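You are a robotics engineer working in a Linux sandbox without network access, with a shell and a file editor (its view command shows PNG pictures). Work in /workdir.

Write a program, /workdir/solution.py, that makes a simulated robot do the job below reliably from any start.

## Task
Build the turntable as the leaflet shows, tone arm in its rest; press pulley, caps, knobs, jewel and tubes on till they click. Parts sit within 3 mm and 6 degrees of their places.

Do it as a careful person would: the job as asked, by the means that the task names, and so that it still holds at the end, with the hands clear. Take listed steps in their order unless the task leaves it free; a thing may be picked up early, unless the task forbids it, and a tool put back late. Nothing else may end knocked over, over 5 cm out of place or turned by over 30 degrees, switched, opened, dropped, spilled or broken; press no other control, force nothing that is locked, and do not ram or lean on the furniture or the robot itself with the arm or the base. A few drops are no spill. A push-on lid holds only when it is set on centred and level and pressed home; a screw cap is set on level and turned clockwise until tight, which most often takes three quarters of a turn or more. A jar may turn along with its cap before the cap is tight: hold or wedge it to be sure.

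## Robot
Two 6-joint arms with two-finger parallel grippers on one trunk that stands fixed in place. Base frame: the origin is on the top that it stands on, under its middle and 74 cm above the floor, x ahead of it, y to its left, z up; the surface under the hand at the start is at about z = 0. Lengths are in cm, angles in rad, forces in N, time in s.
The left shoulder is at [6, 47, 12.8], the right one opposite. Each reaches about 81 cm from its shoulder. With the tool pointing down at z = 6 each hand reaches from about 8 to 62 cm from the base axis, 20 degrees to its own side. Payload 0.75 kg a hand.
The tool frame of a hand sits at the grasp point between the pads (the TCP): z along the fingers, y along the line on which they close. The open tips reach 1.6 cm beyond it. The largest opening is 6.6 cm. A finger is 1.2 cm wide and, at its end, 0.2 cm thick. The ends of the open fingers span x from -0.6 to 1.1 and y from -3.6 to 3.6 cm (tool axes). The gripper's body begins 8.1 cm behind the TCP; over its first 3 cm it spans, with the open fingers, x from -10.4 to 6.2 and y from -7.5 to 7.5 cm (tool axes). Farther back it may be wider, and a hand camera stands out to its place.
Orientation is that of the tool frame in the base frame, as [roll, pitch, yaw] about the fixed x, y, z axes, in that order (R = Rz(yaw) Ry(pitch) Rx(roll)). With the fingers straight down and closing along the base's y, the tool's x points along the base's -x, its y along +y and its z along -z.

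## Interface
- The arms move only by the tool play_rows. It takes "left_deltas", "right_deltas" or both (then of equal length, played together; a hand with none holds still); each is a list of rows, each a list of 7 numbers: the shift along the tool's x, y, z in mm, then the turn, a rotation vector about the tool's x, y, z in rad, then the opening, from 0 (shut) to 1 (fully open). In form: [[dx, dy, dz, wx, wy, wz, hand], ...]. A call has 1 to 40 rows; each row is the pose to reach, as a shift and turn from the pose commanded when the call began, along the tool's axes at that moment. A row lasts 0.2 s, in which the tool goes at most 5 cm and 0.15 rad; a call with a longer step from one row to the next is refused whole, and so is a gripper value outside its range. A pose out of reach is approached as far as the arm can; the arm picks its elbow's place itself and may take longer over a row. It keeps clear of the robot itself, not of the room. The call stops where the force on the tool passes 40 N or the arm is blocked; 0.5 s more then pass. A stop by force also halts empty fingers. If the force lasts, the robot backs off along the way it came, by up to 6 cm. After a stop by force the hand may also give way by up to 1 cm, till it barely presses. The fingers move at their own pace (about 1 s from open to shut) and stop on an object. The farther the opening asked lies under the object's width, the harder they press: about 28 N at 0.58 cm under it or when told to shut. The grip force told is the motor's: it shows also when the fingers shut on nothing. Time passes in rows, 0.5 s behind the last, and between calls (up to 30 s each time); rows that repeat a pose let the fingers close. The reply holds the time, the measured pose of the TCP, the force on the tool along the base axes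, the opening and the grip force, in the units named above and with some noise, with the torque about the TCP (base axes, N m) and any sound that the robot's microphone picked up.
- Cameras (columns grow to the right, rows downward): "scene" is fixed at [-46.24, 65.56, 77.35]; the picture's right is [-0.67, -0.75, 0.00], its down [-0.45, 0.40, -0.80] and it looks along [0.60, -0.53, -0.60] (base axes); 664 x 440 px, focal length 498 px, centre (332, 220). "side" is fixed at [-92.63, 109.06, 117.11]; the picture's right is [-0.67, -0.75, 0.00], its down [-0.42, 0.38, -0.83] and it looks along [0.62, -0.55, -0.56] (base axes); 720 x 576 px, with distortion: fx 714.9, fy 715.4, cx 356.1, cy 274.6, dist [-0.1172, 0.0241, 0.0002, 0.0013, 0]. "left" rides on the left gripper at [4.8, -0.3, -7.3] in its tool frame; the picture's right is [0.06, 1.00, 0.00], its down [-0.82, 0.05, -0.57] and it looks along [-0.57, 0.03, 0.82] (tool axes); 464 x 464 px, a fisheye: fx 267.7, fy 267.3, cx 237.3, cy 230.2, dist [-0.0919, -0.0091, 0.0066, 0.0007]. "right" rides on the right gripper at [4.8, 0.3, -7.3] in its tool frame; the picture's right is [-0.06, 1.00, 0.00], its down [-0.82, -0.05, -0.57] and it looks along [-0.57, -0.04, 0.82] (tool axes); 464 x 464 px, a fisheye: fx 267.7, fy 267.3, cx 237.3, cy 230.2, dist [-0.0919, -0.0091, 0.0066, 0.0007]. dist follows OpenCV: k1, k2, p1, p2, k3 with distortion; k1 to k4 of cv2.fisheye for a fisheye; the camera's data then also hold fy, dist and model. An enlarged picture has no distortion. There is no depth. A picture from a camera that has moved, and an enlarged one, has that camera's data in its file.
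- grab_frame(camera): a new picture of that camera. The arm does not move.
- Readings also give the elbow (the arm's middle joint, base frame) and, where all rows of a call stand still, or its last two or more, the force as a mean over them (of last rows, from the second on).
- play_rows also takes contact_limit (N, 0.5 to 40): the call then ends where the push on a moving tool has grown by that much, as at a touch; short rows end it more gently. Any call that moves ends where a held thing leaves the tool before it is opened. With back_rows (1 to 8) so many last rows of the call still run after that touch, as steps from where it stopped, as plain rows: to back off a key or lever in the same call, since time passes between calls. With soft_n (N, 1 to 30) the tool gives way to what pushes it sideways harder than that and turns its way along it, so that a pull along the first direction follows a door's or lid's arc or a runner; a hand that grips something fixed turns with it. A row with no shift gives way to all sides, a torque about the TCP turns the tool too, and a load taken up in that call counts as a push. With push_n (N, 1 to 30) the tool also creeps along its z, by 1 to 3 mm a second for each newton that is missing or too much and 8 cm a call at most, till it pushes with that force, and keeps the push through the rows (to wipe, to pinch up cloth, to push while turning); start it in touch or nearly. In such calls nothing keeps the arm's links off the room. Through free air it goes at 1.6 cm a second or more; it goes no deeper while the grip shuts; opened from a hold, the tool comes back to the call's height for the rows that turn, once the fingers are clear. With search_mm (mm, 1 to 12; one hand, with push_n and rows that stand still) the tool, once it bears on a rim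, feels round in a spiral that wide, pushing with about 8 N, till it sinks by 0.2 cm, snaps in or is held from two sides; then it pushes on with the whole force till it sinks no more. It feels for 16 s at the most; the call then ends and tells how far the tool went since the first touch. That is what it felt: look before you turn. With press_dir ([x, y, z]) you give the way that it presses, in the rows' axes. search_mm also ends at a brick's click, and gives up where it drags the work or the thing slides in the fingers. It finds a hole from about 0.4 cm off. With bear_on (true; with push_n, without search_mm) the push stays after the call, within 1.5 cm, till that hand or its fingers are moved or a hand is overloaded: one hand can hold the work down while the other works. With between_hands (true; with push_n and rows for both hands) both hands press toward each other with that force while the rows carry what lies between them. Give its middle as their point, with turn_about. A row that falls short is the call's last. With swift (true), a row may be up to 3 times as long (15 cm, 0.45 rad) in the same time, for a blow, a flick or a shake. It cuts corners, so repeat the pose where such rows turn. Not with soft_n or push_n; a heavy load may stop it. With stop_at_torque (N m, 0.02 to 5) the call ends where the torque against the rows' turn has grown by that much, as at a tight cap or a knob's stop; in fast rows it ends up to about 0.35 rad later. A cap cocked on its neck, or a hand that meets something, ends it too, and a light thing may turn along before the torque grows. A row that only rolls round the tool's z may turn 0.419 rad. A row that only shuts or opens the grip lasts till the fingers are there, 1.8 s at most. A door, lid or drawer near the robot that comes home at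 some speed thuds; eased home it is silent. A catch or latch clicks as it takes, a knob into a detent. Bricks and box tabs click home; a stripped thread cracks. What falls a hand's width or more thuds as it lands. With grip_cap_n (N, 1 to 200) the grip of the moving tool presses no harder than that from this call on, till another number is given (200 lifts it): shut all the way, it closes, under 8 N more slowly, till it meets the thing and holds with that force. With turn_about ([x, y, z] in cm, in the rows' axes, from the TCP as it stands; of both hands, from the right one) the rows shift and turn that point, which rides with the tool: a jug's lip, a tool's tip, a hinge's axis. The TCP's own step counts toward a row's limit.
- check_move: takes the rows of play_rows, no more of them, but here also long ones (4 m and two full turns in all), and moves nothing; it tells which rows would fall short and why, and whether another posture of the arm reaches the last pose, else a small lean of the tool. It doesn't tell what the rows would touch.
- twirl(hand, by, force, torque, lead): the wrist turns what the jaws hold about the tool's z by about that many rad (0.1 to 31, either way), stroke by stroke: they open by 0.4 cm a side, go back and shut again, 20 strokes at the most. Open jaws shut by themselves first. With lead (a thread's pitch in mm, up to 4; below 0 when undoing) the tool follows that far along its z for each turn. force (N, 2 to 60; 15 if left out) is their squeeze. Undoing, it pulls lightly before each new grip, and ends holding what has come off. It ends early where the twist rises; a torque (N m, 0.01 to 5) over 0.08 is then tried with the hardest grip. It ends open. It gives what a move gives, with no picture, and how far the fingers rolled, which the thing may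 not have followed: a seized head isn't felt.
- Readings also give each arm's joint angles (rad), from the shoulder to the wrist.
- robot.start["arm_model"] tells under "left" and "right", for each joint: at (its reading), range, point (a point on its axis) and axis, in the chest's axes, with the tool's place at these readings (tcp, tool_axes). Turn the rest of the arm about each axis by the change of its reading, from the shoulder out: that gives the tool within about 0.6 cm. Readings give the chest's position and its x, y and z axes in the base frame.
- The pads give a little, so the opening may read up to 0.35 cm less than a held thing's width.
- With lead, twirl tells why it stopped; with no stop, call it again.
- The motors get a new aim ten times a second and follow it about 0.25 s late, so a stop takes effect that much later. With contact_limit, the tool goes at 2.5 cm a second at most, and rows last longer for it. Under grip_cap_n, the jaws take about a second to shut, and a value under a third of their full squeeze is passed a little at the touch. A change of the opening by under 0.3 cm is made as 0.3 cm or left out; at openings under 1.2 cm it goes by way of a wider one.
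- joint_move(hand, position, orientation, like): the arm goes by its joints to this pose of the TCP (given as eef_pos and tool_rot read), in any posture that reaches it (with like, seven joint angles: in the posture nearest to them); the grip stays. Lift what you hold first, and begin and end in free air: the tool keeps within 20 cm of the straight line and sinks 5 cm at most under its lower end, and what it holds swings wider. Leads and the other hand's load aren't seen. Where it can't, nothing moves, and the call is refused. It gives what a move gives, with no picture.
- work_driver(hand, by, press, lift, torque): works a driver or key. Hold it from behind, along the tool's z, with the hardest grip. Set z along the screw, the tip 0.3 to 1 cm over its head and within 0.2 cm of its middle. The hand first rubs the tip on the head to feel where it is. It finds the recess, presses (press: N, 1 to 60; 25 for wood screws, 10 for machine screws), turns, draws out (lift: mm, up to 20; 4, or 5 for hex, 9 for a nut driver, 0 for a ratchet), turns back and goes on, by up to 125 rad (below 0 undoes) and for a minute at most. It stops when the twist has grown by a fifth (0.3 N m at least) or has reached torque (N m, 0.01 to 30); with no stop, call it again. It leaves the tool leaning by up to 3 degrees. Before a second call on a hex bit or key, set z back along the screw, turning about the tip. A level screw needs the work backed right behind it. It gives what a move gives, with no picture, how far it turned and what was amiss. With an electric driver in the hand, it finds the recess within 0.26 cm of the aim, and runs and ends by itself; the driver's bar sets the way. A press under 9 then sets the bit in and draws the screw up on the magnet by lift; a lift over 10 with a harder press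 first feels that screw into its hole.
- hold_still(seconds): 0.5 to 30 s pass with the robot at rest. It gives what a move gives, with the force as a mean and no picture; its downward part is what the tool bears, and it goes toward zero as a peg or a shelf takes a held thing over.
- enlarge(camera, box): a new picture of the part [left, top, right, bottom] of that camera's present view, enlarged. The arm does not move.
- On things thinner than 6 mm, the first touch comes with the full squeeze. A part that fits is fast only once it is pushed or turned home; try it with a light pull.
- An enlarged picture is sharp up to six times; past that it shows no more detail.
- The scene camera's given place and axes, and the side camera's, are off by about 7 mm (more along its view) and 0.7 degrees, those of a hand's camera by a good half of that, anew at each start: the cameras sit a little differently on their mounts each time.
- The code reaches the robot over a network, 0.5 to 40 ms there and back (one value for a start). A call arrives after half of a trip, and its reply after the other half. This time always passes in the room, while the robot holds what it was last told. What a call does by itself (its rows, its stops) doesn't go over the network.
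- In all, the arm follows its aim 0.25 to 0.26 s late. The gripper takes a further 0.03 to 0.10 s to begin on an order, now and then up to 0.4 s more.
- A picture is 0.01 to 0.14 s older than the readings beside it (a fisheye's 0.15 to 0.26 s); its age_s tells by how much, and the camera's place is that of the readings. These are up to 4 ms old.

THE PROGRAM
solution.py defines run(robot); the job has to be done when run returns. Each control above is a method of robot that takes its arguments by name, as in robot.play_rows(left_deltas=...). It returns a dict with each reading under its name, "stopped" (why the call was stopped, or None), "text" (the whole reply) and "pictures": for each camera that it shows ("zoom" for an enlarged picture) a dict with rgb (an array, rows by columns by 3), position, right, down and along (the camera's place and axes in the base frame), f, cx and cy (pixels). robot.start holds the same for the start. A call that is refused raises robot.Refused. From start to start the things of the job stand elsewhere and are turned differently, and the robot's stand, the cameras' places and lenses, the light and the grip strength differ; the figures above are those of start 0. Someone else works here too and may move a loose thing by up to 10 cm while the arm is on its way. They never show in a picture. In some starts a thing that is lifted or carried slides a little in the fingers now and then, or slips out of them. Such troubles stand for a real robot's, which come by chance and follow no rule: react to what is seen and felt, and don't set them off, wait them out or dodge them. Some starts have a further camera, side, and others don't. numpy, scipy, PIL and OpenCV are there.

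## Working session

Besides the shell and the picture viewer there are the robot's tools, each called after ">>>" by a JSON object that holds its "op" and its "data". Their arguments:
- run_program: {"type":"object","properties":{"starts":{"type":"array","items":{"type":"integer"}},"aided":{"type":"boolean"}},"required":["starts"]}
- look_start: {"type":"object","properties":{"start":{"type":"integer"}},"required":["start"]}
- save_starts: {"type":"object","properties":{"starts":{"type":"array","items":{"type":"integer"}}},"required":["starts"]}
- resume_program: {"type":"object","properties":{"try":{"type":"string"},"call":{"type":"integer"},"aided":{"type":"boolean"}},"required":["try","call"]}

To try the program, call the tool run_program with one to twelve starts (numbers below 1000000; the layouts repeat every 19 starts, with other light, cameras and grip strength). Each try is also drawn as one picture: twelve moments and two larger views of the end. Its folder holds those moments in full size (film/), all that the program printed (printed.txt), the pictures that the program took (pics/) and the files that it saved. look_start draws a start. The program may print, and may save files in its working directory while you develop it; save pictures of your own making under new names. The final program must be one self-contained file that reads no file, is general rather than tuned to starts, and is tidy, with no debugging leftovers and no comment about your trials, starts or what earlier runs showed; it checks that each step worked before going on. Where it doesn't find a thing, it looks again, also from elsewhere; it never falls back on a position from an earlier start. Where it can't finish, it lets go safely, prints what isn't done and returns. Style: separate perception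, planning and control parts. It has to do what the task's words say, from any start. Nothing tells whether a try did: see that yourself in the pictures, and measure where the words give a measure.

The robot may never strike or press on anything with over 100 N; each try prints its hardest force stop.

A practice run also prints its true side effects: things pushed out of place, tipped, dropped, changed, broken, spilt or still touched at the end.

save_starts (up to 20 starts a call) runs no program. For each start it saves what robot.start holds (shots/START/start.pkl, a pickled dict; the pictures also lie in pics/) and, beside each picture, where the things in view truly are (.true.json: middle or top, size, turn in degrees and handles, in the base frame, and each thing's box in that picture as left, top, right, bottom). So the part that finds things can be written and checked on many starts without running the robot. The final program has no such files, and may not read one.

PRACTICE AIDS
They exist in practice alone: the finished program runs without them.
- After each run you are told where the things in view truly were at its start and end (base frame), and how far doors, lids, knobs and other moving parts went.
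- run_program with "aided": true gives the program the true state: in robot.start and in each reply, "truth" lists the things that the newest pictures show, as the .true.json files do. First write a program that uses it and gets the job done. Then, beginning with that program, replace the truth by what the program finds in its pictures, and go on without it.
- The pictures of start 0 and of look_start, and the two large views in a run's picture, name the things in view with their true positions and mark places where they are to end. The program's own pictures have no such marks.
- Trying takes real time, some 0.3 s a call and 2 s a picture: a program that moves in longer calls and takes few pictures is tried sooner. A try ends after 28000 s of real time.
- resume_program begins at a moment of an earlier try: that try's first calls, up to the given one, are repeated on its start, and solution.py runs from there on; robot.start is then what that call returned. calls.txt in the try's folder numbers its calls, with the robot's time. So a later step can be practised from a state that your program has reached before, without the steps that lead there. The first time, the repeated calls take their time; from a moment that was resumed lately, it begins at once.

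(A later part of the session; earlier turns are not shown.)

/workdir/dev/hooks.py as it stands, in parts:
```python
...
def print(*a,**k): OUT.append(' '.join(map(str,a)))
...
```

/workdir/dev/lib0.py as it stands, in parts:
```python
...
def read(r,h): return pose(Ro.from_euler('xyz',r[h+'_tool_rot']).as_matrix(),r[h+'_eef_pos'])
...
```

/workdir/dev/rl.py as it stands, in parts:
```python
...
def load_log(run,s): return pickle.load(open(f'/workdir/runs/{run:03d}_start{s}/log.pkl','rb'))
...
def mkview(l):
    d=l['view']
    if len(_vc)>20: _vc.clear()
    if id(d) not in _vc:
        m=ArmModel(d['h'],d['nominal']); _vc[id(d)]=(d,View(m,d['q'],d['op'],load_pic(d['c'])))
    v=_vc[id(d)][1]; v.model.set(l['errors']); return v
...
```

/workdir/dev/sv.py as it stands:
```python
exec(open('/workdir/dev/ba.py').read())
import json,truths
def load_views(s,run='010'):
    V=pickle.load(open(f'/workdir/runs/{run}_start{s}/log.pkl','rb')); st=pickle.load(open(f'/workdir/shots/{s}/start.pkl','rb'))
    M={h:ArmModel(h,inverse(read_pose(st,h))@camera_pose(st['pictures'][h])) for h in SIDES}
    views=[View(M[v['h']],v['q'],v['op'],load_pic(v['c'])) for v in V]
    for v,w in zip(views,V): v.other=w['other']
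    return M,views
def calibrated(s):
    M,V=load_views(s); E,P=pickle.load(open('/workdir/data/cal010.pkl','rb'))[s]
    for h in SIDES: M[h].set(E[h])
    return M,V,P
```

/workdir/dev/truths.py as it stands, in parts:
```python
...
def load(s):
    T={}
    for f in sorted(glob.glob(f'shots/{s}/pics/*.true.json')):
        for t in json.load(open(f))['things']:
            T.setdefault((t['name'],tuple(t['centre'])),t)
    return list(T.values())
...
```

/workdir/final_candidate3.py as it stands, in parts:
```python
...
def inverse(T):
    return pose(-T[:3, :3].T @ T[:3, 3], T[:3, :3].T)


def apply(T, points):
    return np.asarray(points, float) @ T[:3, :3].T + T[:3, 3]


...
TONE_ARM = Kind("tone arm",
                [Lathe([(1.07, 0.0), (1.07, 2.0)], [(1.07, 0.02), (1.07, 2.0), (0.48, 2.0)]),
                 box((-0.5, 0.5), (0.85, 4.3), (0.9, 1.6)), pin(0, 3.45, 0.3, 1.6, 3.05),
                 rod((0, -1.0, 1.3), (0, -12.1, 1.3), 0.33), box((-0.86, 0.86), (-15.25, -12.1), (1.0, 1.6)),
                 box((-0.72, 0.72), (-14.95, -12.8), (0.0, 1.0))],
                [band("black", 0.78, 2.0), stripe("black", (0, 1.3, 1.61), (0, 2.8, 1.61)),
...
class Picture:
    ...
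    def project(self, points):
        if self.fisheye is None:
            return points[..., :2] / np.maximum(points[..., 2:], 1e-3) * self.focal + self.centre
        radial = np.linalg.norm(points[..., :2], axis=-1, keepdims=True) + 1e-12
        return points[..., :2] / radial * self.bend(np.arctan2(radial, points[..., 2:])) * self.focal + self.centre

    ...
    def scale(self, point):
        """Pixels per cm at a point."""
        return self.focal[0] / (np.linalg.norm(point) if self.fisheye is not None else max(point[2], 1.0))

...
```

>>> {"op": "run_program", "data": {"starts": [118,119,120,121,122,123]}}

```text
start 118: the program ran to its end; ended at 1155 s after 622 calls; force stops 0; side effects: none; picture: runs/060_start118/film.png
truly, at the start (base frame, cm): turntable plinth middle [32.3, 10.2, 5.5], turned -91.0 degrees; motor middle [19.8, 53.1, 2.3], turned 27.0 degrees; idler wheel middle [16.9, 30.5, 0.5], turned 99.0 degrees; thrust bearing middle [16.6, 60.0, 0.6], turned -35.0 degrees; drive drum middle [27.1, 42.6, 1.3], turned -82.0 degrees; platter middle [48.2, 42.0, 1.9], turned 177.0 degrees; counterweight middle [14.1, -2.9, 0.7], turned -59.0 degrees; arm rest middle [44.5, -18.7, 2.9], turned 179.0 degrees; arm pillar middle [9.8, -24.6, 2.9], turned -119.0 degrees; capacitor middle [14.6, -33.2, 1.9], turned -85.0 degrees; tone arm middle [32.7, -18.3, 1.6], turned 56.0 degrees; motor pulley middle [37.2, -33.5, 0.7], turned -163.0 degrees; idler cap middle [16.2, -20.5, 0.6], turned -30.0 degrees; spindle cap middle [13.0, -16.1, 0.7], turned 110.0 degrees; lamp jewel middle [23.7, -48.3, 0.7], turned -19.0 degrees; plain knob middle [48.9, -13.1, 0.9], turned 180.0 degrees
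truly, at the end (base frame, cm): turntable plinth middle [32.2, 10.1, 5.5], turned -92.0 degrees; motor middle [33.1, 22.9, 4.5], turned -85.0 degrees; idler wheel middle [35.0, 21.2, 6.5], turned 83.0 degrees; thrust bearing middle [33.0, 17.1, 5.2], turned -156.0 degrees; drive drum middle [32.9, 17.0, 7.0], turned -144.0 degrees; platter middle [32.9, 17.1, 8.1], turned 130.0 degrees; counterweight middle [40.9, 3.5, 11.0], turned -1.0 degrees; arm rest middle [28.6, 4.0, 7.5], turned -92.0 degrees; arm pillar middle [37.5, 3.7, 7.5], turned 157.0 degrees; capacitor middle [41.0, 8.6, 6.5], turned -86.0 degrees; tone arm middle [32.1, 3.9, 10.1], turned -93.0 degrees; motor pulley middle [33.1, 22.9, 6.5], turned -72.0 degrees; idler cap middle [35.0, 21.1, 7.5], turned -47.0 degrees; spindle cap middle [32.9, 17.1, 10.8], turned 156.0 degrees; lamp jewel middle [23.2, 8.6, 5.5], turned -11.0 degrees; plain knob middle [23.6, -3.5, 5.7], turned 118.0 degrees
motor: the left hand does not hold the part; trying again
The turntable is built.

start 119: the program ran to its end; ended at 1388 s after 813 calls; force stops 2, the hardest at 40 N; side effects: none; picture: runs/060_start119/film.png
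truly, at the start (base frame, cm): turntable plinth middle [31.7, -4.7, 5.5], turned -160.0 degrees; motor middle [8.2, 34.5, 2.3], turned -125.0 degrees; idler wheel middle [27.0, 43.7, 0.5], turned -177.0 degrees; thrust bearing middle [15.7, 22.9, 0.6], turned -32.0 degrees; drive drum middle [42.1, 45.4, 1.3], turned 101.0 degrees; platter middle [34.7, 26.2, 1.9], turned -82.0 degrees; counterweight middle [33.5, -43.6, 0.7], turned -118.0 degrees; arm rest middle [26.4, -49.7, 2.9], turned 9.0 degrees; arm pillar middle [27.7, -56.2, 2.9], turned -79.0 degrees; capacitor middle [33.0, -32.3, 1.9], turned 84.0 degrees; tone arm middle [33.5, -23.8, 1.6], turned -90.0 degrees; motor pulley middle [20.8, -43.2, 0.7], turned -142.0 degrees; idler cap middle [21.8, -54.8, 0.6], turned -118.0 degrees; spindle cap middle [31.3, -27.7, 0.7], turned -153.0 degrees; lamp jewel middle [40.9, -41.5, 0.7], turned 121.0 degrees; plain knob middle [45.8, -32.6, 0.9], turned -56.0 degrees
truly, at the end (base frame, cm): turntable plinth middle [31.6, -4.6, 5.5], turned -160.0 degrees; motor middle [43.8, -0.6, 4.5], turned 48.0 degrees; idler wheel middle [42.9, -3.1, 6.5], turned -84.0 degrees; thrust bearing middle [38.4, -2.7, 5.2], turned -159.0 degrees; drive drum middle [38.3, -2.6, 7.0], turned 45.0 degrees; platter middle [38.3, -2.6, 8.1], turned -108.0 degrees; counterweight middle [28.8, -15.1, 11.0], turned -23.0 degrees; arm rest middle [24.5, -3.5, 7.5], turned 20.0 degrees; arm pillar middle [27.7, -11.9, 7.5], turned 17.0 degrees; capacitor middle [33.5, -13.3, 6.5], turned 103.0 degrees; tone arm middle [25.8, -6.8, 10.1], turned -160.0 degrees; motor pulley middle [43.8, -0.6, 6.5], turned 100.0 degrees; idler cap middle [42.9, -3.1, 7.5], turned 80.0 degrees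; spindle cap middle [38.3, -2.7, 10.8], turned 133.0 degrees; lamp jewel middle [26.8, 3.2, 5.5], turned -176.0 degrees; plain knob middle [17.3, -5.8, 5.7], turned 7.0 degrees
thrust bearing: it does not go onto its seat; trying again
The turntable is built.

start 120: the program ran to its end; ended at 1031 s after 577 calls; force stops 0; side effects: none; picture: runs/060_start120/film.png
truly, at the start (base frame, cm): turntable plinth middle [27.7, 1.6, 5.5], turned -90.0 degrees; motor middle [43.7, 4.3, 2.3], turned -121.0 degrees; idler wheel middle [45.0, 21.0, 0.5], turned -161.0 degrees; thrust bearing middle [12.7, 17.6, 0.6], turned 155.0 degrees; drive drum middle [20.2, 45.6, 1.3], turned 72.0 degrees; platter middle [51.9, 36.8, 1.9], turned -78.0 degrees; counterweight middle [22.3, -29.3, 0.7], turned 117.0 degrees; arm rest middle [23.3, -55.6, 2.9], turned -122.0 degrees; arm pillar middle [35.4, -59.1, 2.9], turned 58.0 degrees; capacitor middle [46.6, -31.2, 1.9], turned 40.0 degrees; tone arm middle [22.4, -19.5, 1.6], turned -92.0 degrees; motor pulley middle [24.8, -34.2, 0.7], turned 94.0 degrees; spindle cap middle [27.1, -25.7, 0.7], turned -121.0 degrees; lamp jewel middle [23.1, -49.6, 0.7], turned 137.0 degrees; plain knob middle [34.7, -27.3, 0.9], turned -105.0 degrees; plain knob middle [22.5, -38.0, 0.9], turned 14.0 degrees
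truly, at the end (base frame, cm): turntable plinth middle [27.7, 1.5, 5.5], turned -90.0 degrees; motor middle [28.1, 14.3, 4.5], turned -137.0 degrees; idler wheel middle [30.1, 12.6, 6.5], turned 154.0 degrees; thrust bearing middle [28.2, 8.5, 5.2], turned 170.0 degrees; drive drum middle [28.2, 8.5, 7.0], turned -2.0 degrees; platter middle [28.1, 8.5, 8.1], turned -123.0 degrees; counterweight middle [36.6, -4.6, 11.0], turned 88.0 degrees; arm rest middle [24.2, -4.8, 7.5], turned -90.0 degrees; arm pillar middle [33.2, -4.7, 7.5], turned 136.0 degrees; capacitor middle [36.5, 0.3, 6.5], turned 85.0 degrees; tone arm middle [27.7, -4.8, 10.1], turned -89.0 degrees; motor pulley middle [28.1, 14.3, 6.5], turned 141.0 degrees; spindle cap middle [28.2, 8.5, 10.8], turned -121.0 degrees; lamp jewel middle [18.7, -0.3, 5.5], turned -117.0 degrees; plain knob middle [23.9, -12.3, 5.7], turned -76.0 degrees; plain knob middle [19.5, -12.3, 5.7], turned 59.0 degrees
The turntable is built.

start 121: the program ran to its end; ended at 1145 s after 598 calls; force stops 0; side effects: none; picture: runs/060_start121/film.png
truly, at the start (base frame, cm): turntable plinth middle [32.0, 8.0, 5.5], turned -90.0 degrees; motor middle [21.1, 49.0, 2.3], turned -122.0 degrees; idler wheel middle [12.6, 26.1, 0.5], turned -95.0 degrees; thrust bearing middle [18.6, 40.3, 0.6], turned 65.0 degrees; drive drum middle [10.9, 18.4, 1.3], turned -74.0 degrees; platter middle [40.6, 44.0, 1.9], turned 41.0 degrees; counterweight middle [12.7, -26.4, 0.7], turned -100.0 degrees; arm rest middle [17.9, -3.0, 2.9], turned -141.0 degrees; arm pillar middle [24.4, -15.4, 2.9], turned -176.0 degrees; capacitor middle [55.7, -27.4, 1.9], turned -103.0 degrees; tone arm middle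 [45.8, 3.4, 1.6], turned -180.0 degrees; motor pulley middle [9.9, 12.3, 0.7], turned 38.0 degrees; idler cap middle [43.1, -30.7, 0.6], turned -44.0 degrees; spindle cap middle [10.6, -17.9, 0.7], turned -53.0 degrees; lamp jewel middle [15.8, -16.5, 0.7], turned -109.0 degrees; plain knob middle [33.2, -19.3, 0.9], turned 51.0 degrees
truly, at the end (base frame, cm): turntable plinth middle [32.0, 8.0, 5.5], turned -90.0 degrees; motor middle [32.5, 20.7, 4.5], turned 163.0 degrees; idler wheel middle [34.4, 19.2, 6.5], turned -95.0 degrees; thrust bearing middle [32.5, 15.0, 5.2], turned 35.0 degrees; drive drum middle [32.5, 15.0, 7.0], turned -75.0 degrees; platter middle [32.5, 15.0, 8.1], turned -4.0 degrees; counterweight middle [40.8, 1.8, 11.0], turned 156.0 degrees; arm rest middle [28.5, 1.8, 7.5], turned -90.0 degrees; arm pillar middle [37.5, 1.8, 7.5], turned -176.0 degrees; capacitor middle [40.8, 6.8, 6.5], turned -13.0 degrees; tone arm middle [32.0, 1.8, 10.1], turned -90.0 degrees; motor pulley middle [32.5, 20.7, 6.5], turned 81.0 degrees; idler cap middle [34.4, 19.1, 7.5], turned -14.0 degrees; spindle cap middle [32.5, 15.0, 10.9], turned -23.0 degrees; lamp jewel middle [23.0, 6.2, 5.5], turned 145.0 degrees; plain knob middle [28.2, -5.8, 5.7], turned 66.0 degrees
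The turntable is built.

start 122: the program ran to its end; ended at 994 s after 538 calls; force stops 0; side effects: none; picture: runs/060_start122/film.png
truly, at the start (base frame, cm): turntable plinth middle [25.2, 0.2, 5.5], turned 180.0 degrees; motor middle [25.6, 17.2, 2.3], turned 148.0 degrees; idler wheel middle [16.5, 25.7, 0.5], turned 45.0 degrees; thrust bearing middle [3.2, 28.1, 0.6], turned 14.0 degrees; drive drum middle [20.4, 55.2, 1.3], turned -24.0 degrees; platter middle [34.5, 36.6, 1.9], turned 154.0 degrees; counterweight middle [13.6, -24.5, 0.7], turned -68.0 degrees; arm rest middle [24.4, -23.9, 2.9], turned 179.0 degrees; arm pillar middle [20.7, -42.3, 2.9], turned -117.0 degrees; capacitor middle [31.4, -23.8, 1.9], turned 173.0 degrees; tone arm middle [34.3, -14.8, 1.6], turned -91.0 degrees; motor pulley middle [42.2, -32.0, 0.7], turned 38.0 degrees; idler cap middle [35.1, -29.4, 0.6], turned -49.0 degrees; spindle cap middle [35.4, -35.4, 0.7], turned 122.0 degrees; lamp jewel middle [26.9, -20.0, 0.7], turned -102.0 degrees; plain knob middle [42.4, -20.4, 0.9], turned 162.0 degrees
truly, at the end (base frame, cm): turntable plinth middle [25.2, 0.2, 5.5], turned 180.0 degrees; motor middle [38.0, -0.3, 4.5], turned 118.0 degrees; idler wheel middle [36.3, -2.3, 6.5], turned -75.0 degrees; drive drum middle [32.2, -0.3, 7.0], turned -114.0 degrees; platter middle [32.2, -0.3, 8.1], turned 135.0 degrees; counterweight middle [19.0, -8.7, 11.0], turned -67.0 degrees; arm rest middle [19.0, 3.7, 7.5], turned 180.0 degrees; arm pillar middle [19.0, -5.4, 7.5], turned -58.0 degrees; capacitor middle [24.0, -8.6, 6.5], turned -171.0 degrees; tone arm middle [19.0, 0.1, 10.1], turned 180.0 degrees; motor pulley middle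 [38.0, -0.3, 6.5], turned 83.0 degrees; idler cap middle [36.3, -2.3, 7.5], turned -95.0 degrees; spindle cap middle [32.2, -0.3, 10.8], turned -103.0 degrees; lamp jewel middle [23.4, 9.2, 5.5], turned -101.0 degrees; plain knob middle [11.4, 4.0, 5.7], turned -153.0 degrees; plain knob middle [11.4, 8.4, 5.7], turned 109.0 degrees
The turntable is built.

start 123: the program ran to its end; ended at 1058 s after 533 calls; force stops 0; side effects: none; picture: runs/060_start123/film.png
truly, at the start (base frame, cm): turntable plinth middle [25.0, 12.6, 5.5], turned 4.0 degrees; motor middle [16.8, 39.0, 2.3], turned 169.0 degrees; idler wheel middle [15.3, 29.4, 0.5], turned 91.0 degrees; thrust bearing middle [27.5, 46.7, 0.6], turned -12.0 degrees; drive drum middle [20.3, 55.6, 1.3], turned -80.0 degrees; platter middle [43.3, 46.8, 1.9], turned -120.0 degrees; counterweight middle [32.8, -12.1, 0.7], turned -49.0 degrees; arm rest middle [47.0, -32.6, 2.9], turned 75.0 degrees; arm pillar middle [19.0, -10.9, 2.9], turned 36.0 degrees; capacitor middle [23.7, -46.1, 1.9], turned 169.0 degrees; tone arm middle [25.3, -33.4, 1.6], turned 142.0 degrees; motor pulley middle [43.8, -27.1, 0.7], turned 23.0 degrees; idler cap middle [49.5, -41.3, 0.6], turned -133.0 degrees; spindle cap middle [48.4, 4.1, 0.7], turned -44.0 degrees; lamp jewel middle [39.7, -29.9, 0.7], turned -178.0 degrees; plain knob middle [13.1, -5.0, 0.9], turned -157.0 degrees
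truly, at the end (base frame, cm): turntable plinth middle [24.9, 12.5, 5.5], turned 4.0 degrees; motor middle [12.1, 12.1, 4.5], turned 113.0 degrees; idler wheel middle [13.7, 14.3, 6.5], turned -10.0 degrees; thrust bearing middle [17.9, 12.6, 5.2], turned -69.0 degrees; drive drum middle [17.9, 12.6, 7.0], turned -167.0 degrees; platter middle [17.9, 12.6, 8.1], turned 169.0 degrees; counterweight middle [30.6, 21.7, 11.0], turned -58.0 degrees; arm rest middle [31.4, 9.4, 7.5], turned 3.0 degrees; arm pillar middle [30.7, 18.4, 7.5], turned 52.0 degrees; capacitor middle [25.6, 21.4, 6.5], turned -97.0 degrees; tone arm middle [31.1, 12.9, 10.1], turned 4.0 degrees; motor pulley middle [12.1, 12.1, 6.5], turned 61.0 degrees; idler cap middle [13.7, 14.2, 7.5], turned -86.0 degrees; spindle cap middle [17.9, 12.5, 10.8], turned -68.0 degrees; lamp jewel middle [27.3, 3.6, 5.5], turned 156.0 degrees; plain knob middle [38.9, 9.6, 5.7], turned -150.0 degrees
The turntable is built.
```

>>> {"op": "run_program", "data": {"starts": [124,125,126,127,128,129]}}

```text
start 124: the program ran to its end; ended at 1022 s after 533 calls; force stops 0; side effects: none; picture: runs/061_start124/film.png
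truly, at the start (base frame, cm): turntable plinth middle [35.0, 9.7, 5.5], turned -91.0 degrees; motor middle [11.8, 17.0, 2.3], turned -18.0 degrees; idler wheel middle [32.6, 51.1, 0.5], turned -177.0 degrees; thrust bearing middle [41.5, 52.7, 0.6], turned -170.0 degrees; drive drum middle [6.2, 29.0, 1.3], turned 7.0 degrees; platter middle [37.4, 38.4, 1.9], turned 93.0 degrees; counterweight middle [11.6, -28.4, 0.7], turned 28.0 degrees; arm rest middle [20.1, 3.9, 2.9], turned -165.0 degrees; arm pillar middle [20.5, -41.4, 2.9], turned 140.0 degrees; capacitor middle [24.8, -31.2, 1.9], turned -32.0 degrees; tone arm middle [52.5, -19.2, 1.6], turned 36.0 degrees; motor pulley middle [33.3, -16.6, 0.7], turned -76.0 degrees; idler cap middle [14.6, -6.6, 0.6], turned 40.0 degrees; spindle cap middle [19.3, -1.5, 0.7], turned 114.0 degrees; lamp jewel middle [41.9, -27.0, 0.7], turned -130.0 degrees; plain knob middle [33.5, -10.9, 0.9], turned 91.0 degrees
truly, at the end (base frame, cm): turntable plinth middle [35.0, 9.6, 5.5], turned -91.0 degrees; motor middle [35.7, 22.3, 4.5], turned -5.0 degrees; idler wheel middle [37.7, 20.7, 6.5], turned 91.0 degrees; thrust bearing middle [35.7, 16.6, 5.2], turned 86.0 degrees; drive drum middle [35.6, 16.6, 7.0], turned 21.0 degrees; platter middle [35.6, 16.6, 8.1], turned 60.0 degrees; counterweight middle [43.8, 3.3, 11.0], turned 163.0 degrees; arm rest middle [31.4, 3.4, 7.5], turned -91.0 degrees; arm pillar middle [40.4, 3.3, 7.5], turned -26.0 degrees; capacitor middle [43.8, 8.3, 6.5], turned 72.0 degrees; tone arm middle [35.0, 3.4, 10.1], turned -90.0 degrees; motor pulley middle [35.7, 22.3, 6.5], turned -87.0 degrees; idler cap middle [37.6, 20.7, 7.5], turned 23.0 degrees; spindle cap middle [35.6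, 16.6, 10.8], turned 143.0 degrees; lamp jewel middle [26.0, 8.0, 5.5], turned -70.0 degrees; plain knob middle [31.0, -4.1, 5.7], turned 74.0 degrees
The turntable is built.

start 125: the program ran to its end; ended at 1010 s after 541 calls; force stops 0; side effects: none; picture: runs/061_start125/film.png
truly, at the start (base frame, cm): turntable plinth middle [33.9, 8.2, 5.5], turned -96.0 degrees; motor middle [29.7, 44.0, 2.3], turned -75.0 degrees; idler wheel middle [5.2, 25.9, 0.5], turned 177.0 degrees; thrust bearing middle [30.1, 61.6, 0.6], turned -163.0 degrees; drive drum middle [16.0, 23.1, 1.3], turned -11.0 degrees; platter middle [45.5, 43.0, 1.9], turned 70.0 degrees; counterweight middle [40.8, -33.1, 0.7], turned -73.0 degrees; arm rest middle [13.7, -15.3, 2.9], turned -127.0 degrees; arm pillar middle [27.6, -24.1, 2.9], turned -119.0 degrees; capacitor middle [10.1, -10.9, 1.9], turned 73.0 degrees; tone arm middle [34.0, -14.0, 1.6], turned -94.0 degrees; motor pulley middle [9.0, -20.1, 0.7], turned -55.0 degrees; idler cap middle [48.1, -19.8, 0.6], turned -132.0 degrees; spindle cap middle [41.8, -19.8, 0.7], turned -116.0 degrees; lamp jewel middle [9.6, -25.2, 0.7], turned -22.0 degrees; plain knob middle [8.3, -5.3, 0.9], turned 94.0 degrees
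truly, at the end (base frame, cm): turntable plinth middle [33.9, 8.1, 5.5], turned -96.0 degrees; motor middle [35.7, 20.8, 4.5], turned -142.0 degrees; idler wheel middle [37.5, 18.9, 6.5], turned -180.0 degrees; thrust bearing middle [35.1, 15.0, 5.2], turned 86.0 degrees; drive drum middle [35.1, 15.0, 7.0], turned -32.0 degrees; platter middle [35.1, 15.0, 8.1], turned 20.0 degrees; counterweight middle [41.9, 1.0, 11.0], turned -80.0 degrees; arm rest middle [29.7, 2.4, 7.5], turned -96.0 degrees; arm pillar middle [38.6, 1.4, 7.5], turned -110.0 degrees; capacitor middle [42.5, 5.9, 6.5], turned 113.0 degrees; tone arm middle [33.2, 1.9, 10.1], turned -96.0 degrees; motor pulley middle [35.7, 20.8, 6.5], turned -59.0 degrees; idler cap middle [37.5, 18.9, 7.5], turned -109.0 degrees; spindle cap middle [35.1, 15.0, 10.8], turned -47.0 degrees; lamp jewel middle [24.7, 7.3, 5.5], turned -88.0 degrees; plain knob middle [27.3, 23.8, 5.7], turned 88.0 degrees
The turntable is built.

start 126: the program ran to its end; ended at 1085 s after 579 calls; force stops 0; side effects: none; picture: runs/061_start126/film.png
truly, at the start (base frame, cm): turntable plinth middle [32.8, 10.2, 5.5], turned -91.0 degrees; motor middle [12.3, 24.0, 2.3], turned 99.0 degrees; idler wheel middle [17.1, 32.8, 0.5], turned 1.0 degrees; thrust bearing middle [25.1, 42.3, 0.6], turned -21.0 degrees; drive drum middle [38.7, 53.8, 1.3], turned 55.0 degrees; platter middle [38.0, 38.5, 1.9], turned -90.0 degrees; counterweight middle [17.2, 3.8, 0.7], turned 102.0 degrees; arm rest middle [43.1, -21.1, 2.9], turned -168.0 degrees; arm pillar middle [25.3, -19.6, 2.9], turned 131.0 degrees; capacitor middle [24.2, -45.7, 1.9], turned -151.0 degrees; tone arm middle [47.3,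 12.9, 1.6], turned 180.0 degrees; motor pulley middle [49.2, -1.6, 0.7], turned -137.0 degrees; idler cap middle [16.2, -31.4, 0.6], turned -47.0 degrees; spindle cap middle [40.0, -29.7, 0.7], turned -177.0 degrees; lamp jewel middle [15.4, -10.9, 0.7], turned -164.0 degrees; plain knob middle [32.4, -42.2, 0.9], turned -14.0 degrees
truly, at the end (base frame, cm): turntable plinth middle [32.8, 10.2, 5.5], turned -91.0 degrees; motor middle [33.6, 23.0, 4.5], turned 113.0 degrees; idler wheel middle [35.4, 21.3, 6.5], turned -31.0 degrees; drive drum middle [33.5, 17.2, 7.0], turned -36.0 degrees; platter middle [33.4, 17.2, 8.1], turned -121.0 degrees; counterweight middle [41.5, 3.8, 11.0], turned 132.0 degrees; arm rest middle [29.2, 4.0, 7.5], turned -91.0 degrees; arm pillar middle [38.2, 3.9, 7.5], turned 131.0 degrees; capacitor middle [41.5, 8.8, 6.5], turned -47.0 degrees; tone arm middle [32.7, 4.0, 10.1], turned -91.0 degrees; motor pulley middle [33.6, 23.0, 6.5], turned -121.0 degrees; idler cap middle [35.5, 21.3, 7.5], turned -48.0 degrees; spindle cap middle [33.5, 17.2, 10.8], turned -103.0 degrees; lamp jewel middle [23.8, 8.6, 5.5], turned -179.0 degrees; plain knob middle [28.7, -3.5, 5.7], turned 31.0 degrees; plain knob middle [24.8, 25.3, 5.7], turned 95.0 degrees
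The turntable is built.

start 127: the program ran to its end; ended at 982 s after 521 calls; force stops 0; side effects: none; picture: runs/061_start127/film.png
truly, at the start (base frame, cm): turntable plinth middle [22.1, 5.3, 5.5], turned 101.0 degrees; motor middle [1.6, 20.6, 2.3], turned -151.0 degrees; idler wheel middle [19.0, 32.9, 0.5], turned 161.0 degrees; thrust bearing middle [42.2, 51.7, 0.6], turned 45.0 degrees; drive drum middle [26.5, 53.3, 1.3], turned 121.0 degrees; platter middle [39.2, 36.3, 1.9], turned 98.0 degrees; counterweight middle [40.2, -2.1, 0.7], turned -44.0 degrees; arm rest middle [34.5, -33.8, 2.9], turned -158.0 degrees; arm pillar middle [27.1, -51.3, 2.9], turned 133.0 degrees; capacitor middle [26.9, -36.6, 1.9], turned -137.0 degrees; tone arm middle [47.3, -20.7, 1.6], turned -173.0 degrees; motor pulley middle [22.8, -21.7, 0.7], turned 13.0 degrees; idler cap middle [34.3, -23.5, 0.6], turned 129.0 degrees; spindle cap middle [9.8, -19.8, 0.7], turned 113.0 degrees; lamp jewel middle [19.6, -40.9, 0.7], turned -128.0 degrees; plain knob middle [27.0, -20.0, 0.9], turned -118.0 degrees
truly, at the end (base frame, cm): turntable plinth middle [22.1, 5.3, 5.5], turned 101.0 degrees; motor middle [24.1, -7.4, 4.5], turned -111.0 degrees; idler wheel middle [21.8, -6.0, 6.5], turned 135.0 degrees; thrust bearing middle [22.9, -1.6, 5.2], turned -34.0 degrees; drive drum middle [23.0, -1.6, 7.0], turned 41.0 degrees; platter middle [22.9, -1.7, 8.1], turned 48.0 degrees; counterweight middle [12.2, 9.7, 11.0], turned -170.0 degrees; arm rest middle [24.4, 12.1, 7.5], turned -79.0 degrees; arm pillar middle [15.5, 10.3, 7.5], turned -134.0 degrees; capacitor middle [13.2, 4.8, 6.5], turned -82.0 degrees; tone arm middle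 [20.9, 11.4, 10.1], turned 101.0 degrees; motor pulley middle [24.1, -7.4, 6.5], turned 69.0 degrees; idler cap middle [21.8, -6.1, 7.5], turned -176.0 degrees; spindle cap middle [22.9, -1.6, 10.8], turned 94.0 degrees; lamp jewel middle [30.6, 8.8, 5.5], turned 63.0 degrees; plain knob middle [27.5, 20.5, 5.7], turned -75.0 degrees
The turntable is built.

start 128: the program ran to its end; ended at 980 s after 513 calls; force stops 0; side effects: none; picture: runs/061_start128/film.png
truly, at the start (base frame, cm): turntable plinth middle [31.7, -2.1, 5.5], turned -89.0 degrees; motor middle [23.3, 18.4, 2.3], turned -179.0 degrees; idler wheel middle [14.3, 5.5, 0.5], turned -17.0 degrees; thrust bearing middle [32.3, 18.8, 0.6], turned 39.0 degrees; drive drum middle [28.3, 34.8, 1.3], turned -30.0 degrees; platter middle [48.2, 39.1, 1.9], turned 82.0 degrees; counterweight middle [32.5, -23.4, 0.7], turned 154.0 degrees; arm rest middle [43.1, -26.9, 2.9], turned -3.0 degrees; arm pillar middle [47.6, -13.7, 2.9], turned -141.0 degrees; capacitor middle [26.9, -58.2, 1.9], turned -158.0 degrees; tone arm middle [10.0, -17.1, 1.6], turned 143.0 degrees; motor pulley middle [32.3, -29.5, 0.7], turned -8.0 degrees; idler cap middle [34.9, -52.9, 0.6], turned 2.0 degrees; spindle cap middle [42.6, -42.5, 0.7], turned -36.0 degrees; lamp jewel middle [4.7, -28.9, 0.7], turned 126.0 degrees; plain knob middle [30.3, -34.6, 0.9], turned -175.0 degrees
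truly, at the end (base frame, cm): turntable plinth middle [31.7, -2.1, 5.5], turned -89.0 degrees; motor middle [31.9, 10.7, 4.5], turned -177.0 degrees; idler wheel middle [33.9, 9.1, 6.5], turned -16.0 degrees; thrust bearing middle [32.1, 4.9, 5.2], turned 26.0 degrees; drive drum middle [32.1, 4.9, 7.0], turned -75.0 degrees; platter middle [32.1, 4.9, 8.1], turned 39.0 degrees; counterweight middle [40.6, -8.3, 11.0], turned 111.0 degrees; arm rest middle [28.3, -8.4, 7.5], turned 91.0 degrees; arm pillar middle [37.3, -8.2, 7.5], turned -141.0 degrees; capacitor middle [40.6, -3.1, 6.5], turned -85.0 degrees; tone arm middle [31.8, -8.3, 10.1], turned -90.0 degrees; motor pulley middle [31.9, 10.7, 6.5], turned 11.0 degrees; idler cap middle [33.9, 9.0, 7.5], turned 48.0 degrees; spindle cap middle [32.1, 4.9, 10.8], turned 26.0 degrees; lamp jewel middle [22.7, -4.1, 5.5], turned 125.0 degrees; plain knob middle [23.8, -16.1, 5.7], turned -160.0 degrees
The turntable is built.

start 129: the program ran to its end; ended at 962 s after 496 calls; force stops 0; side effects: none; picture: runs/061_start129/film.png
truly, at the start (base frame, cm): turntable plinth middle [30.7, -12.9, 5.5], turned 92.0 degrees; motor middle [2.9, 25.9, 2.3], turned 86.0 degrees; idler wheel middle [13.5, 5.2, 0.5], turned -79.0 degrees; thrust bearing middle [27.5, 36.7, 0.6], turned -47.0 degrees; drive drum middle [13.4, 16.1, 1.3], turned 117.0 degrees; platter middle [38.8, 21.1, 1.9], turned -12.0 degrees; counterweight middle [21.7, -40.8, 0.7], turned -88.0 degrees; arm rest middle [45.8, -29.1, 2.9], turned -42.0 degrees; arm pillar middle [33.5, -56.2, 2.9], turned -6.0 degrees; capacitor middle [42.8, -64.7, 1.9], turned -170.0 degrees; tone arm middle [33.6, -35.0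, 1.6], turned -88.0 degrees; motor pulley middle [32.0, -41.1, 0.7], turned -46.0 degrees; idler cap middle [26.8, -40.7, 0.6], turned -77.0 degrees; spindle cap middle [27.4, -54.6, 0.7], turned 123.0 degrees; lamp jewel middle [18.8, -45.9, 0.7], turned 52.0 degrees; plain knob middle [34.7, -49.3, 0.9], turned 173.0 degrees
truly, at the end (base frame, cm): turntable plinth middle [30.7, -12.9, 5.5], turned 92.0 degrees; motor middle [30.7, -25.7, 4.5], turned -3.0 degrees; idler wheel middle [28.7, -24.1, 6.5], turned -48.0 degrees; thrust bearing middle [30.5, -20.0, 5.2], turned -46.0 degrees; drive drum middle [30.5, -19.9, 7.0], turned 74.0 degrees; platter middle [30.5, -19.9, 8.1], turned -71.0 degrees; counterweight middle [21.7, -7.1, 11.0], turned -87.0 degrees; arm rest middle [34.0, -6.6, 7.5], turned -88.0 degrees; arm pillar middle [25.0, -7.0, 7.5], turned 71.0 degrees; capacitor middle [21.9, -12.0, 6.5], turned -79.0 degrees; tone arm middle [30.5, -6.8, 10.1], turned 92.0 degrees; motor pulley middle [30.7, -25.7, 6.5], turned -64.0 degrees; idler cap middle [28.7, -24.2, 7.5], turned -1.0 degrees; spindle cap middle [30.5, -20.0, 10.8], turned -176.0 degrees; lamp jewel middle [39.7, -10.8, 5.5], turned 83.0 degrees; plain knob middle [39.5, -27.6, 5.7], turned -156.0 degrees
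The turntable is built.
```

```bash
cd /workdir; grep -n -v -E "play_rows$|grab_frame$|enlarge$|check_move$" runs/060_start119/calls.txt | head -12 | cut -c1-150
```

```text
1:1 1.1 s joint_move
2:2 2.0 s joint_move
119:119 243.6 s joint_move
159:159 307.0 s joint_move
```

```bash
cd /workdir && cat > dev/ends.py <<'E'
import cv2,numpy as np,glob,sys,re,json
ims=[]
for d in [x for r in sys.argv[1:] for x in sorted(glob.glob(f'/workdir/runs/{r}_start*'))]:
    P=sorted(glob.glob(d+'/pics/*_zoom.png'),key=lambda p:int(re.findall(r'(\d+)_zoom',p)[0]))[-6:]
    F=[json.load(open(p[:-3]+'json'))['f'] for p in P]; p=[p for p,f in zip(P,F) if f<1.3*min(F[-4:])][-2]
    im=cv2.resize(cv2.imread(p),(330,330),interpolation=cv2.INTER_AREA); cv2.putText(im,d.split('start')[1],(4,18),0,.6,(0,255,255),2); ims.append(im)
ims+=[ims[0]*0]*(-len(ims)%4); cv2.imwrite('/tmp/a.png',np.vstack([np.hstack(ims[i:i+4]) for i in range(0,len(ims),4)]))
E
python3 dev/ends.py 060 061; python3 - <<'E'
import cv2,numpy as np,glob,re
d='/workdir/runs/060_start119/'
C=[l.split() for l in open(d+'calls.txt')]; P=sorted(glob.glob(d+'pics/*.png'),key=lambda p:int(re.findall(r'pics/(\d+)_',p)[0])); P=[p for p in P if '/000_' not in p]
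G=[int(c[0]) for c in C if c[-1] in('grab_frame','enlarge')]; print(len(G),len(P),[g for g in G if 75<g<400])
pick=[max(g for g in G if g<n) for n in (119,159,215,260,300,340)]
ims=[cv2.resize(cv2.imread(P[G.index(g)])[60:360,82:382],(300,300)) for g in pick]
for i,g in zip(ims,pick): cv2.putText(i,str(g),(4,18),0,.6,(0,255,255),2)
cv2.imwrite('/tmp/b.png',np.vstack([np.hstack(ims[:3]),np.hstack(ims[3:])]))
E
```

```text
148 148 [80, 84, 89, 101, 103, 121, 122, 125, 143, 144, 147, 162, 171, 181, 191, 201, 211, 224, 226, 228, 229, 231, 232, 235, 236, 239, 244, 254, 264, 275, 282, 293, 303, 314, 321, 322, 324, 325, 328, 329, 332, 338, 348, 358, 377, 380, 389, 399]Traceback (most recent call last):
  File "/workdir/dev/ends.py", line 5, in <module>
    F=[json.load(open(p[:-3]+'json'))['f'] for p in P]; p=[p for p,f in zip(P,F) if f<1.3*min(F[-4:])][-2]
                                                          ~~~~~~~~~~~~~~~~~~~~~~~~~~~~~~~~~~~~~~~~~~~~^^^^
IndexError: list index out of range
```

View /tmp/a.png

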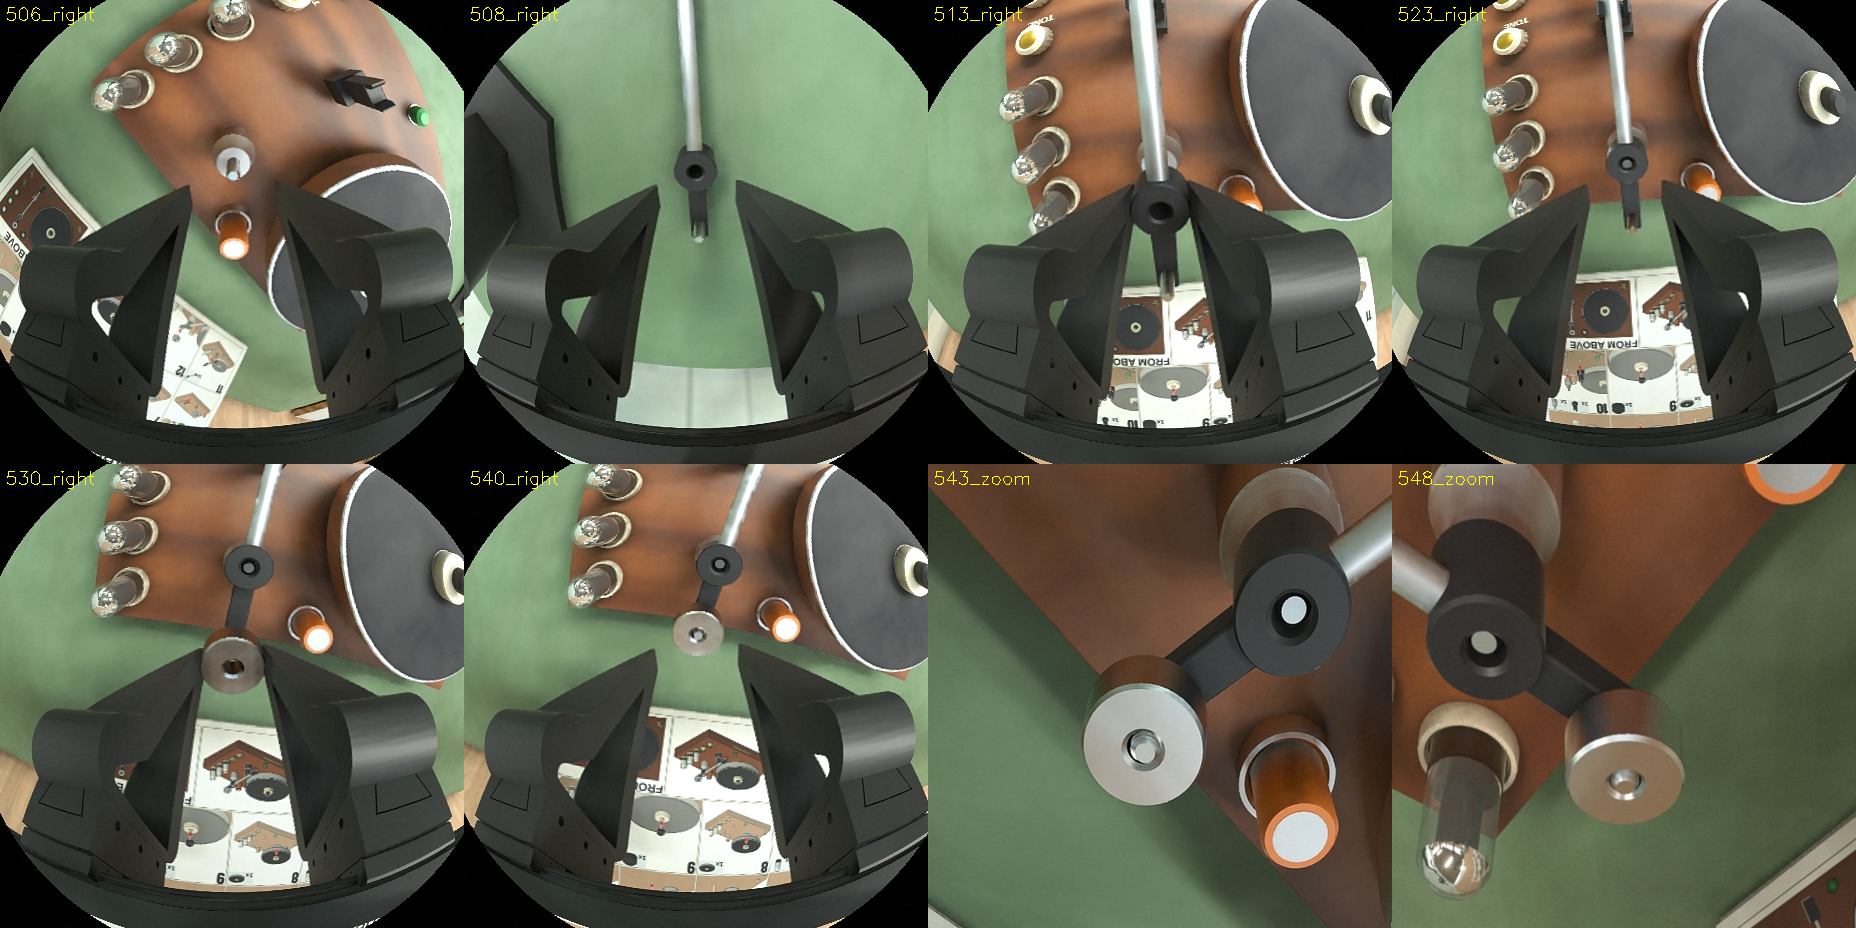

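View /tmp/b.png

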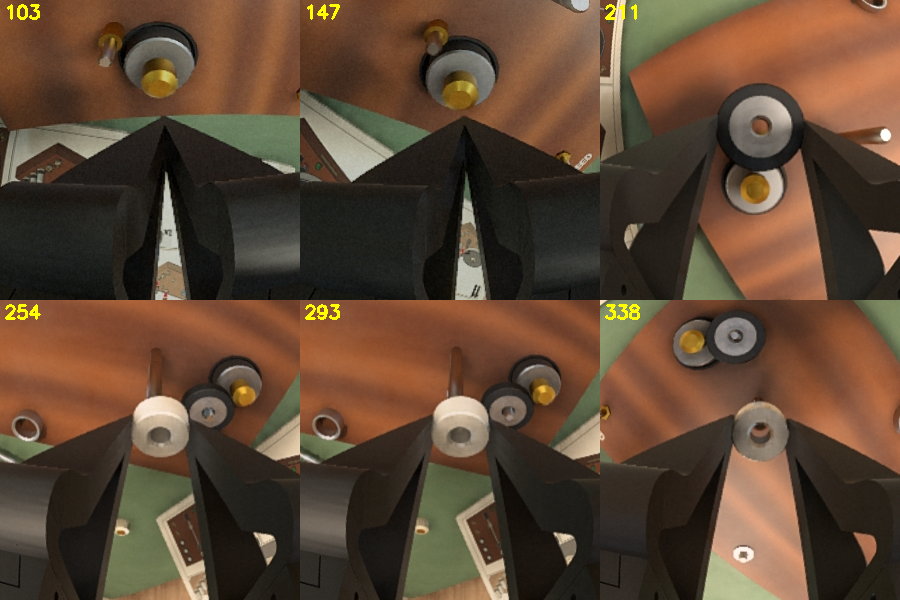

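```bash
cd /workdir && sed -i 's/p=\[p for p,f in zip(P,F) if f<1.3\*min(F\[-4:\])\]\[-2\]/p=P[-3:][int(np.argmin(F[-3:]))]/' dev/ends.py && rm /tmp/a.png && python3 dev/ends.py 060 061
```

```text
(no output)
```

View /tmp/a.png

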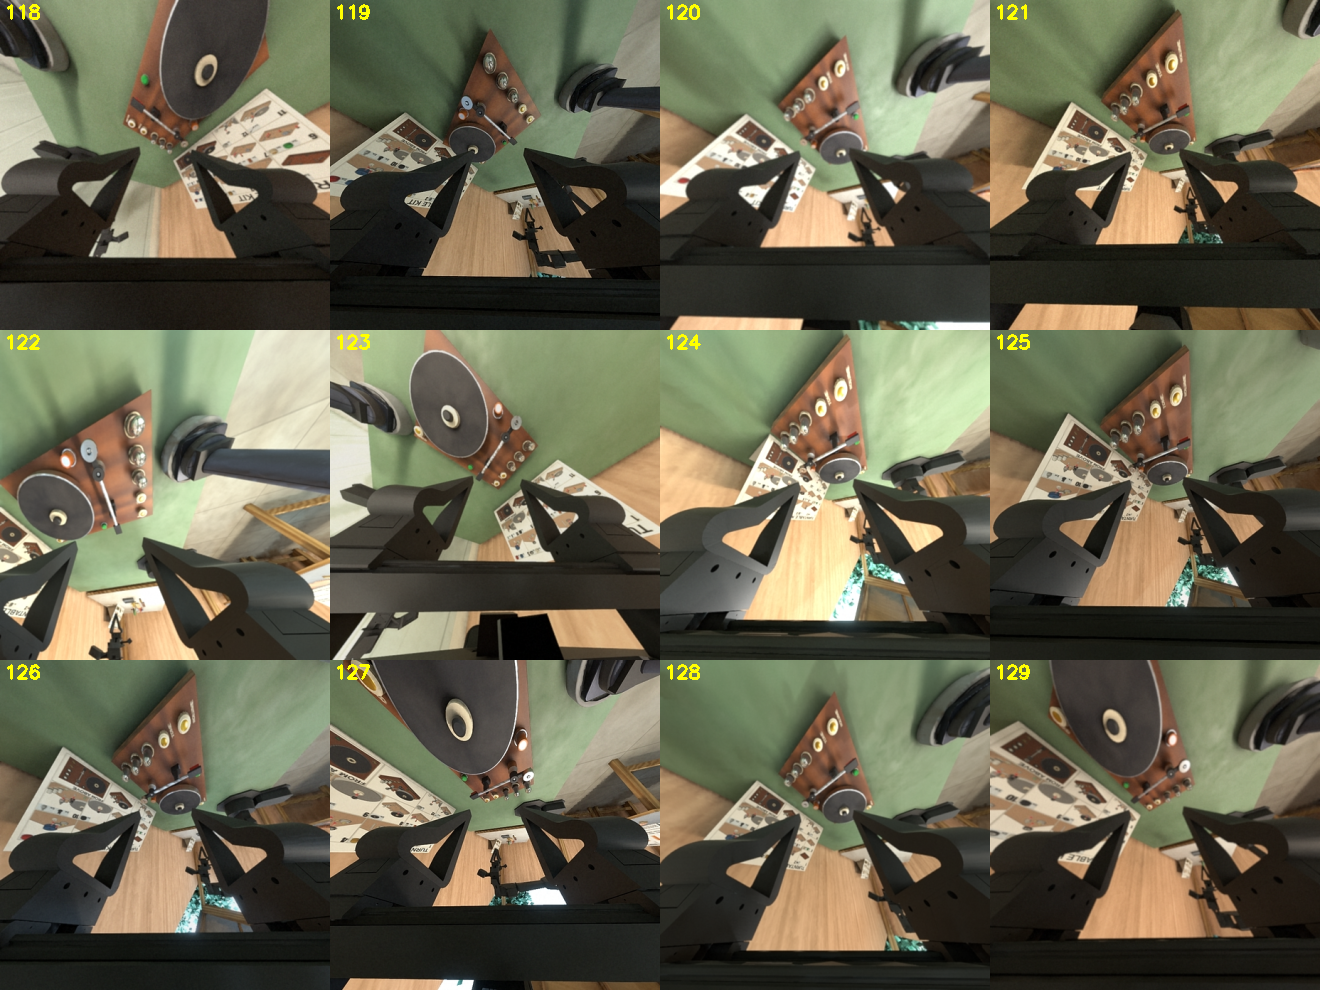

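```bash
cd /workdir && grep -n "def zoom" -A14 src/65_rig.py; python3 - <<'E'
import glob,re,json
for d in sorted(glob.glob('/workdir/runs/06[01]_start*'))[:6]:
    P=sorted(glob.glob(d+'/pics/*_zoom.json'),key=lambda p:int(re.findall(r'(\d+)_zoom',p)[0]))
    print(d[-3:],[round(json.load(open(p))['f']) for p in P[-5:]])
exec(open('/workdir/dev/rl.py').read()); print(TONE_ARM.extent)
for l in [l for l in load_log(59,115) if l['what']=='zoom'][:4]:
    v=mkview(l); loc=apply(inverse(v.camera),l['point']); print(round(l['radius']*v.picture.scale(loc)),v.picture.project(loc).round(),{k:np.round(l['zoom'][k]) for k in('f','cx','cy')})
E
```

```text
92:    def zoom(self, view, point, radius):
93-        """An enlarged picture of a ball about a point of the base frame. The arm must not have moved since the view."""
94-        local = apply(inverse(view.camera), point)
95-        size = view.picture.size[0]
96-        half = np.clip(1.1 * radius * view.picture.scale(local), size / 12, size / 2)
97-        middle = np.clip(view.picture.project(local), half, size - half)
98-        box = np.round([*(middle - half), *(middle + half)]).astype(int).tolist()
99-        return Picture(self.robot.enlarge(camera=view.side, box=box)["pictures"]["zoom"])
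100-
101-
118 [612, 864, 108, 108, 108]
119 [925, 919, 108, 108, 147]
120 [331, 1301, 108, 147, 147]
121 [612, 863, 108, 108, 108]
122 [1043, 1025, 147, 148, 149]
123 [828, 821, 108, 148, 108]
9.826792457358607
122 [239. 107.] {'f': np.float64(108.0), 'cx': np.float64(232.0), 'cy': np.float64(232.0)}
122 [235. 104.] {'f': np.float64(108.0), 'cx': np.float64(232.0), 'cy': np.float64(232.0)}
121 [237. 108.] {'f': np.float64(108.0), 'cx': np.float64(232.0), 'cy': np.float64(232.0)}
122 [236. 108.] {'f': np.float64(108.0), 'cx': np.float64(232.0), 'cy': np.float64(232.0)}
```

```bash
cd /workdir && cmp solution.py final_candidate3.py && echo same && wc solution.py && python3 -m pyflakes solution.py 2>&1 | head; grep -nE "open\(|pickle|truth|\.save|imwrite|start [0-9]+|trial|debug|TODO|import " solution.py | head -40; awk 'length>120' solution.py | wc -l
```

```text
same
  3087  18420 154155 solution.py
python3.13: No module named pyflakes
12:import bisect
13:import collections
14:import copy
15:import functools
16:import itertools
17:import math
18:import re
19:from dataclasses import dataclass, field
21:import cv2
22:import numpy as np
23:from scipy.optimize import least_squares
24:from scipy.spatial import ConvexHull
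25:from scipy.spatial.transform import Rotation
0
```

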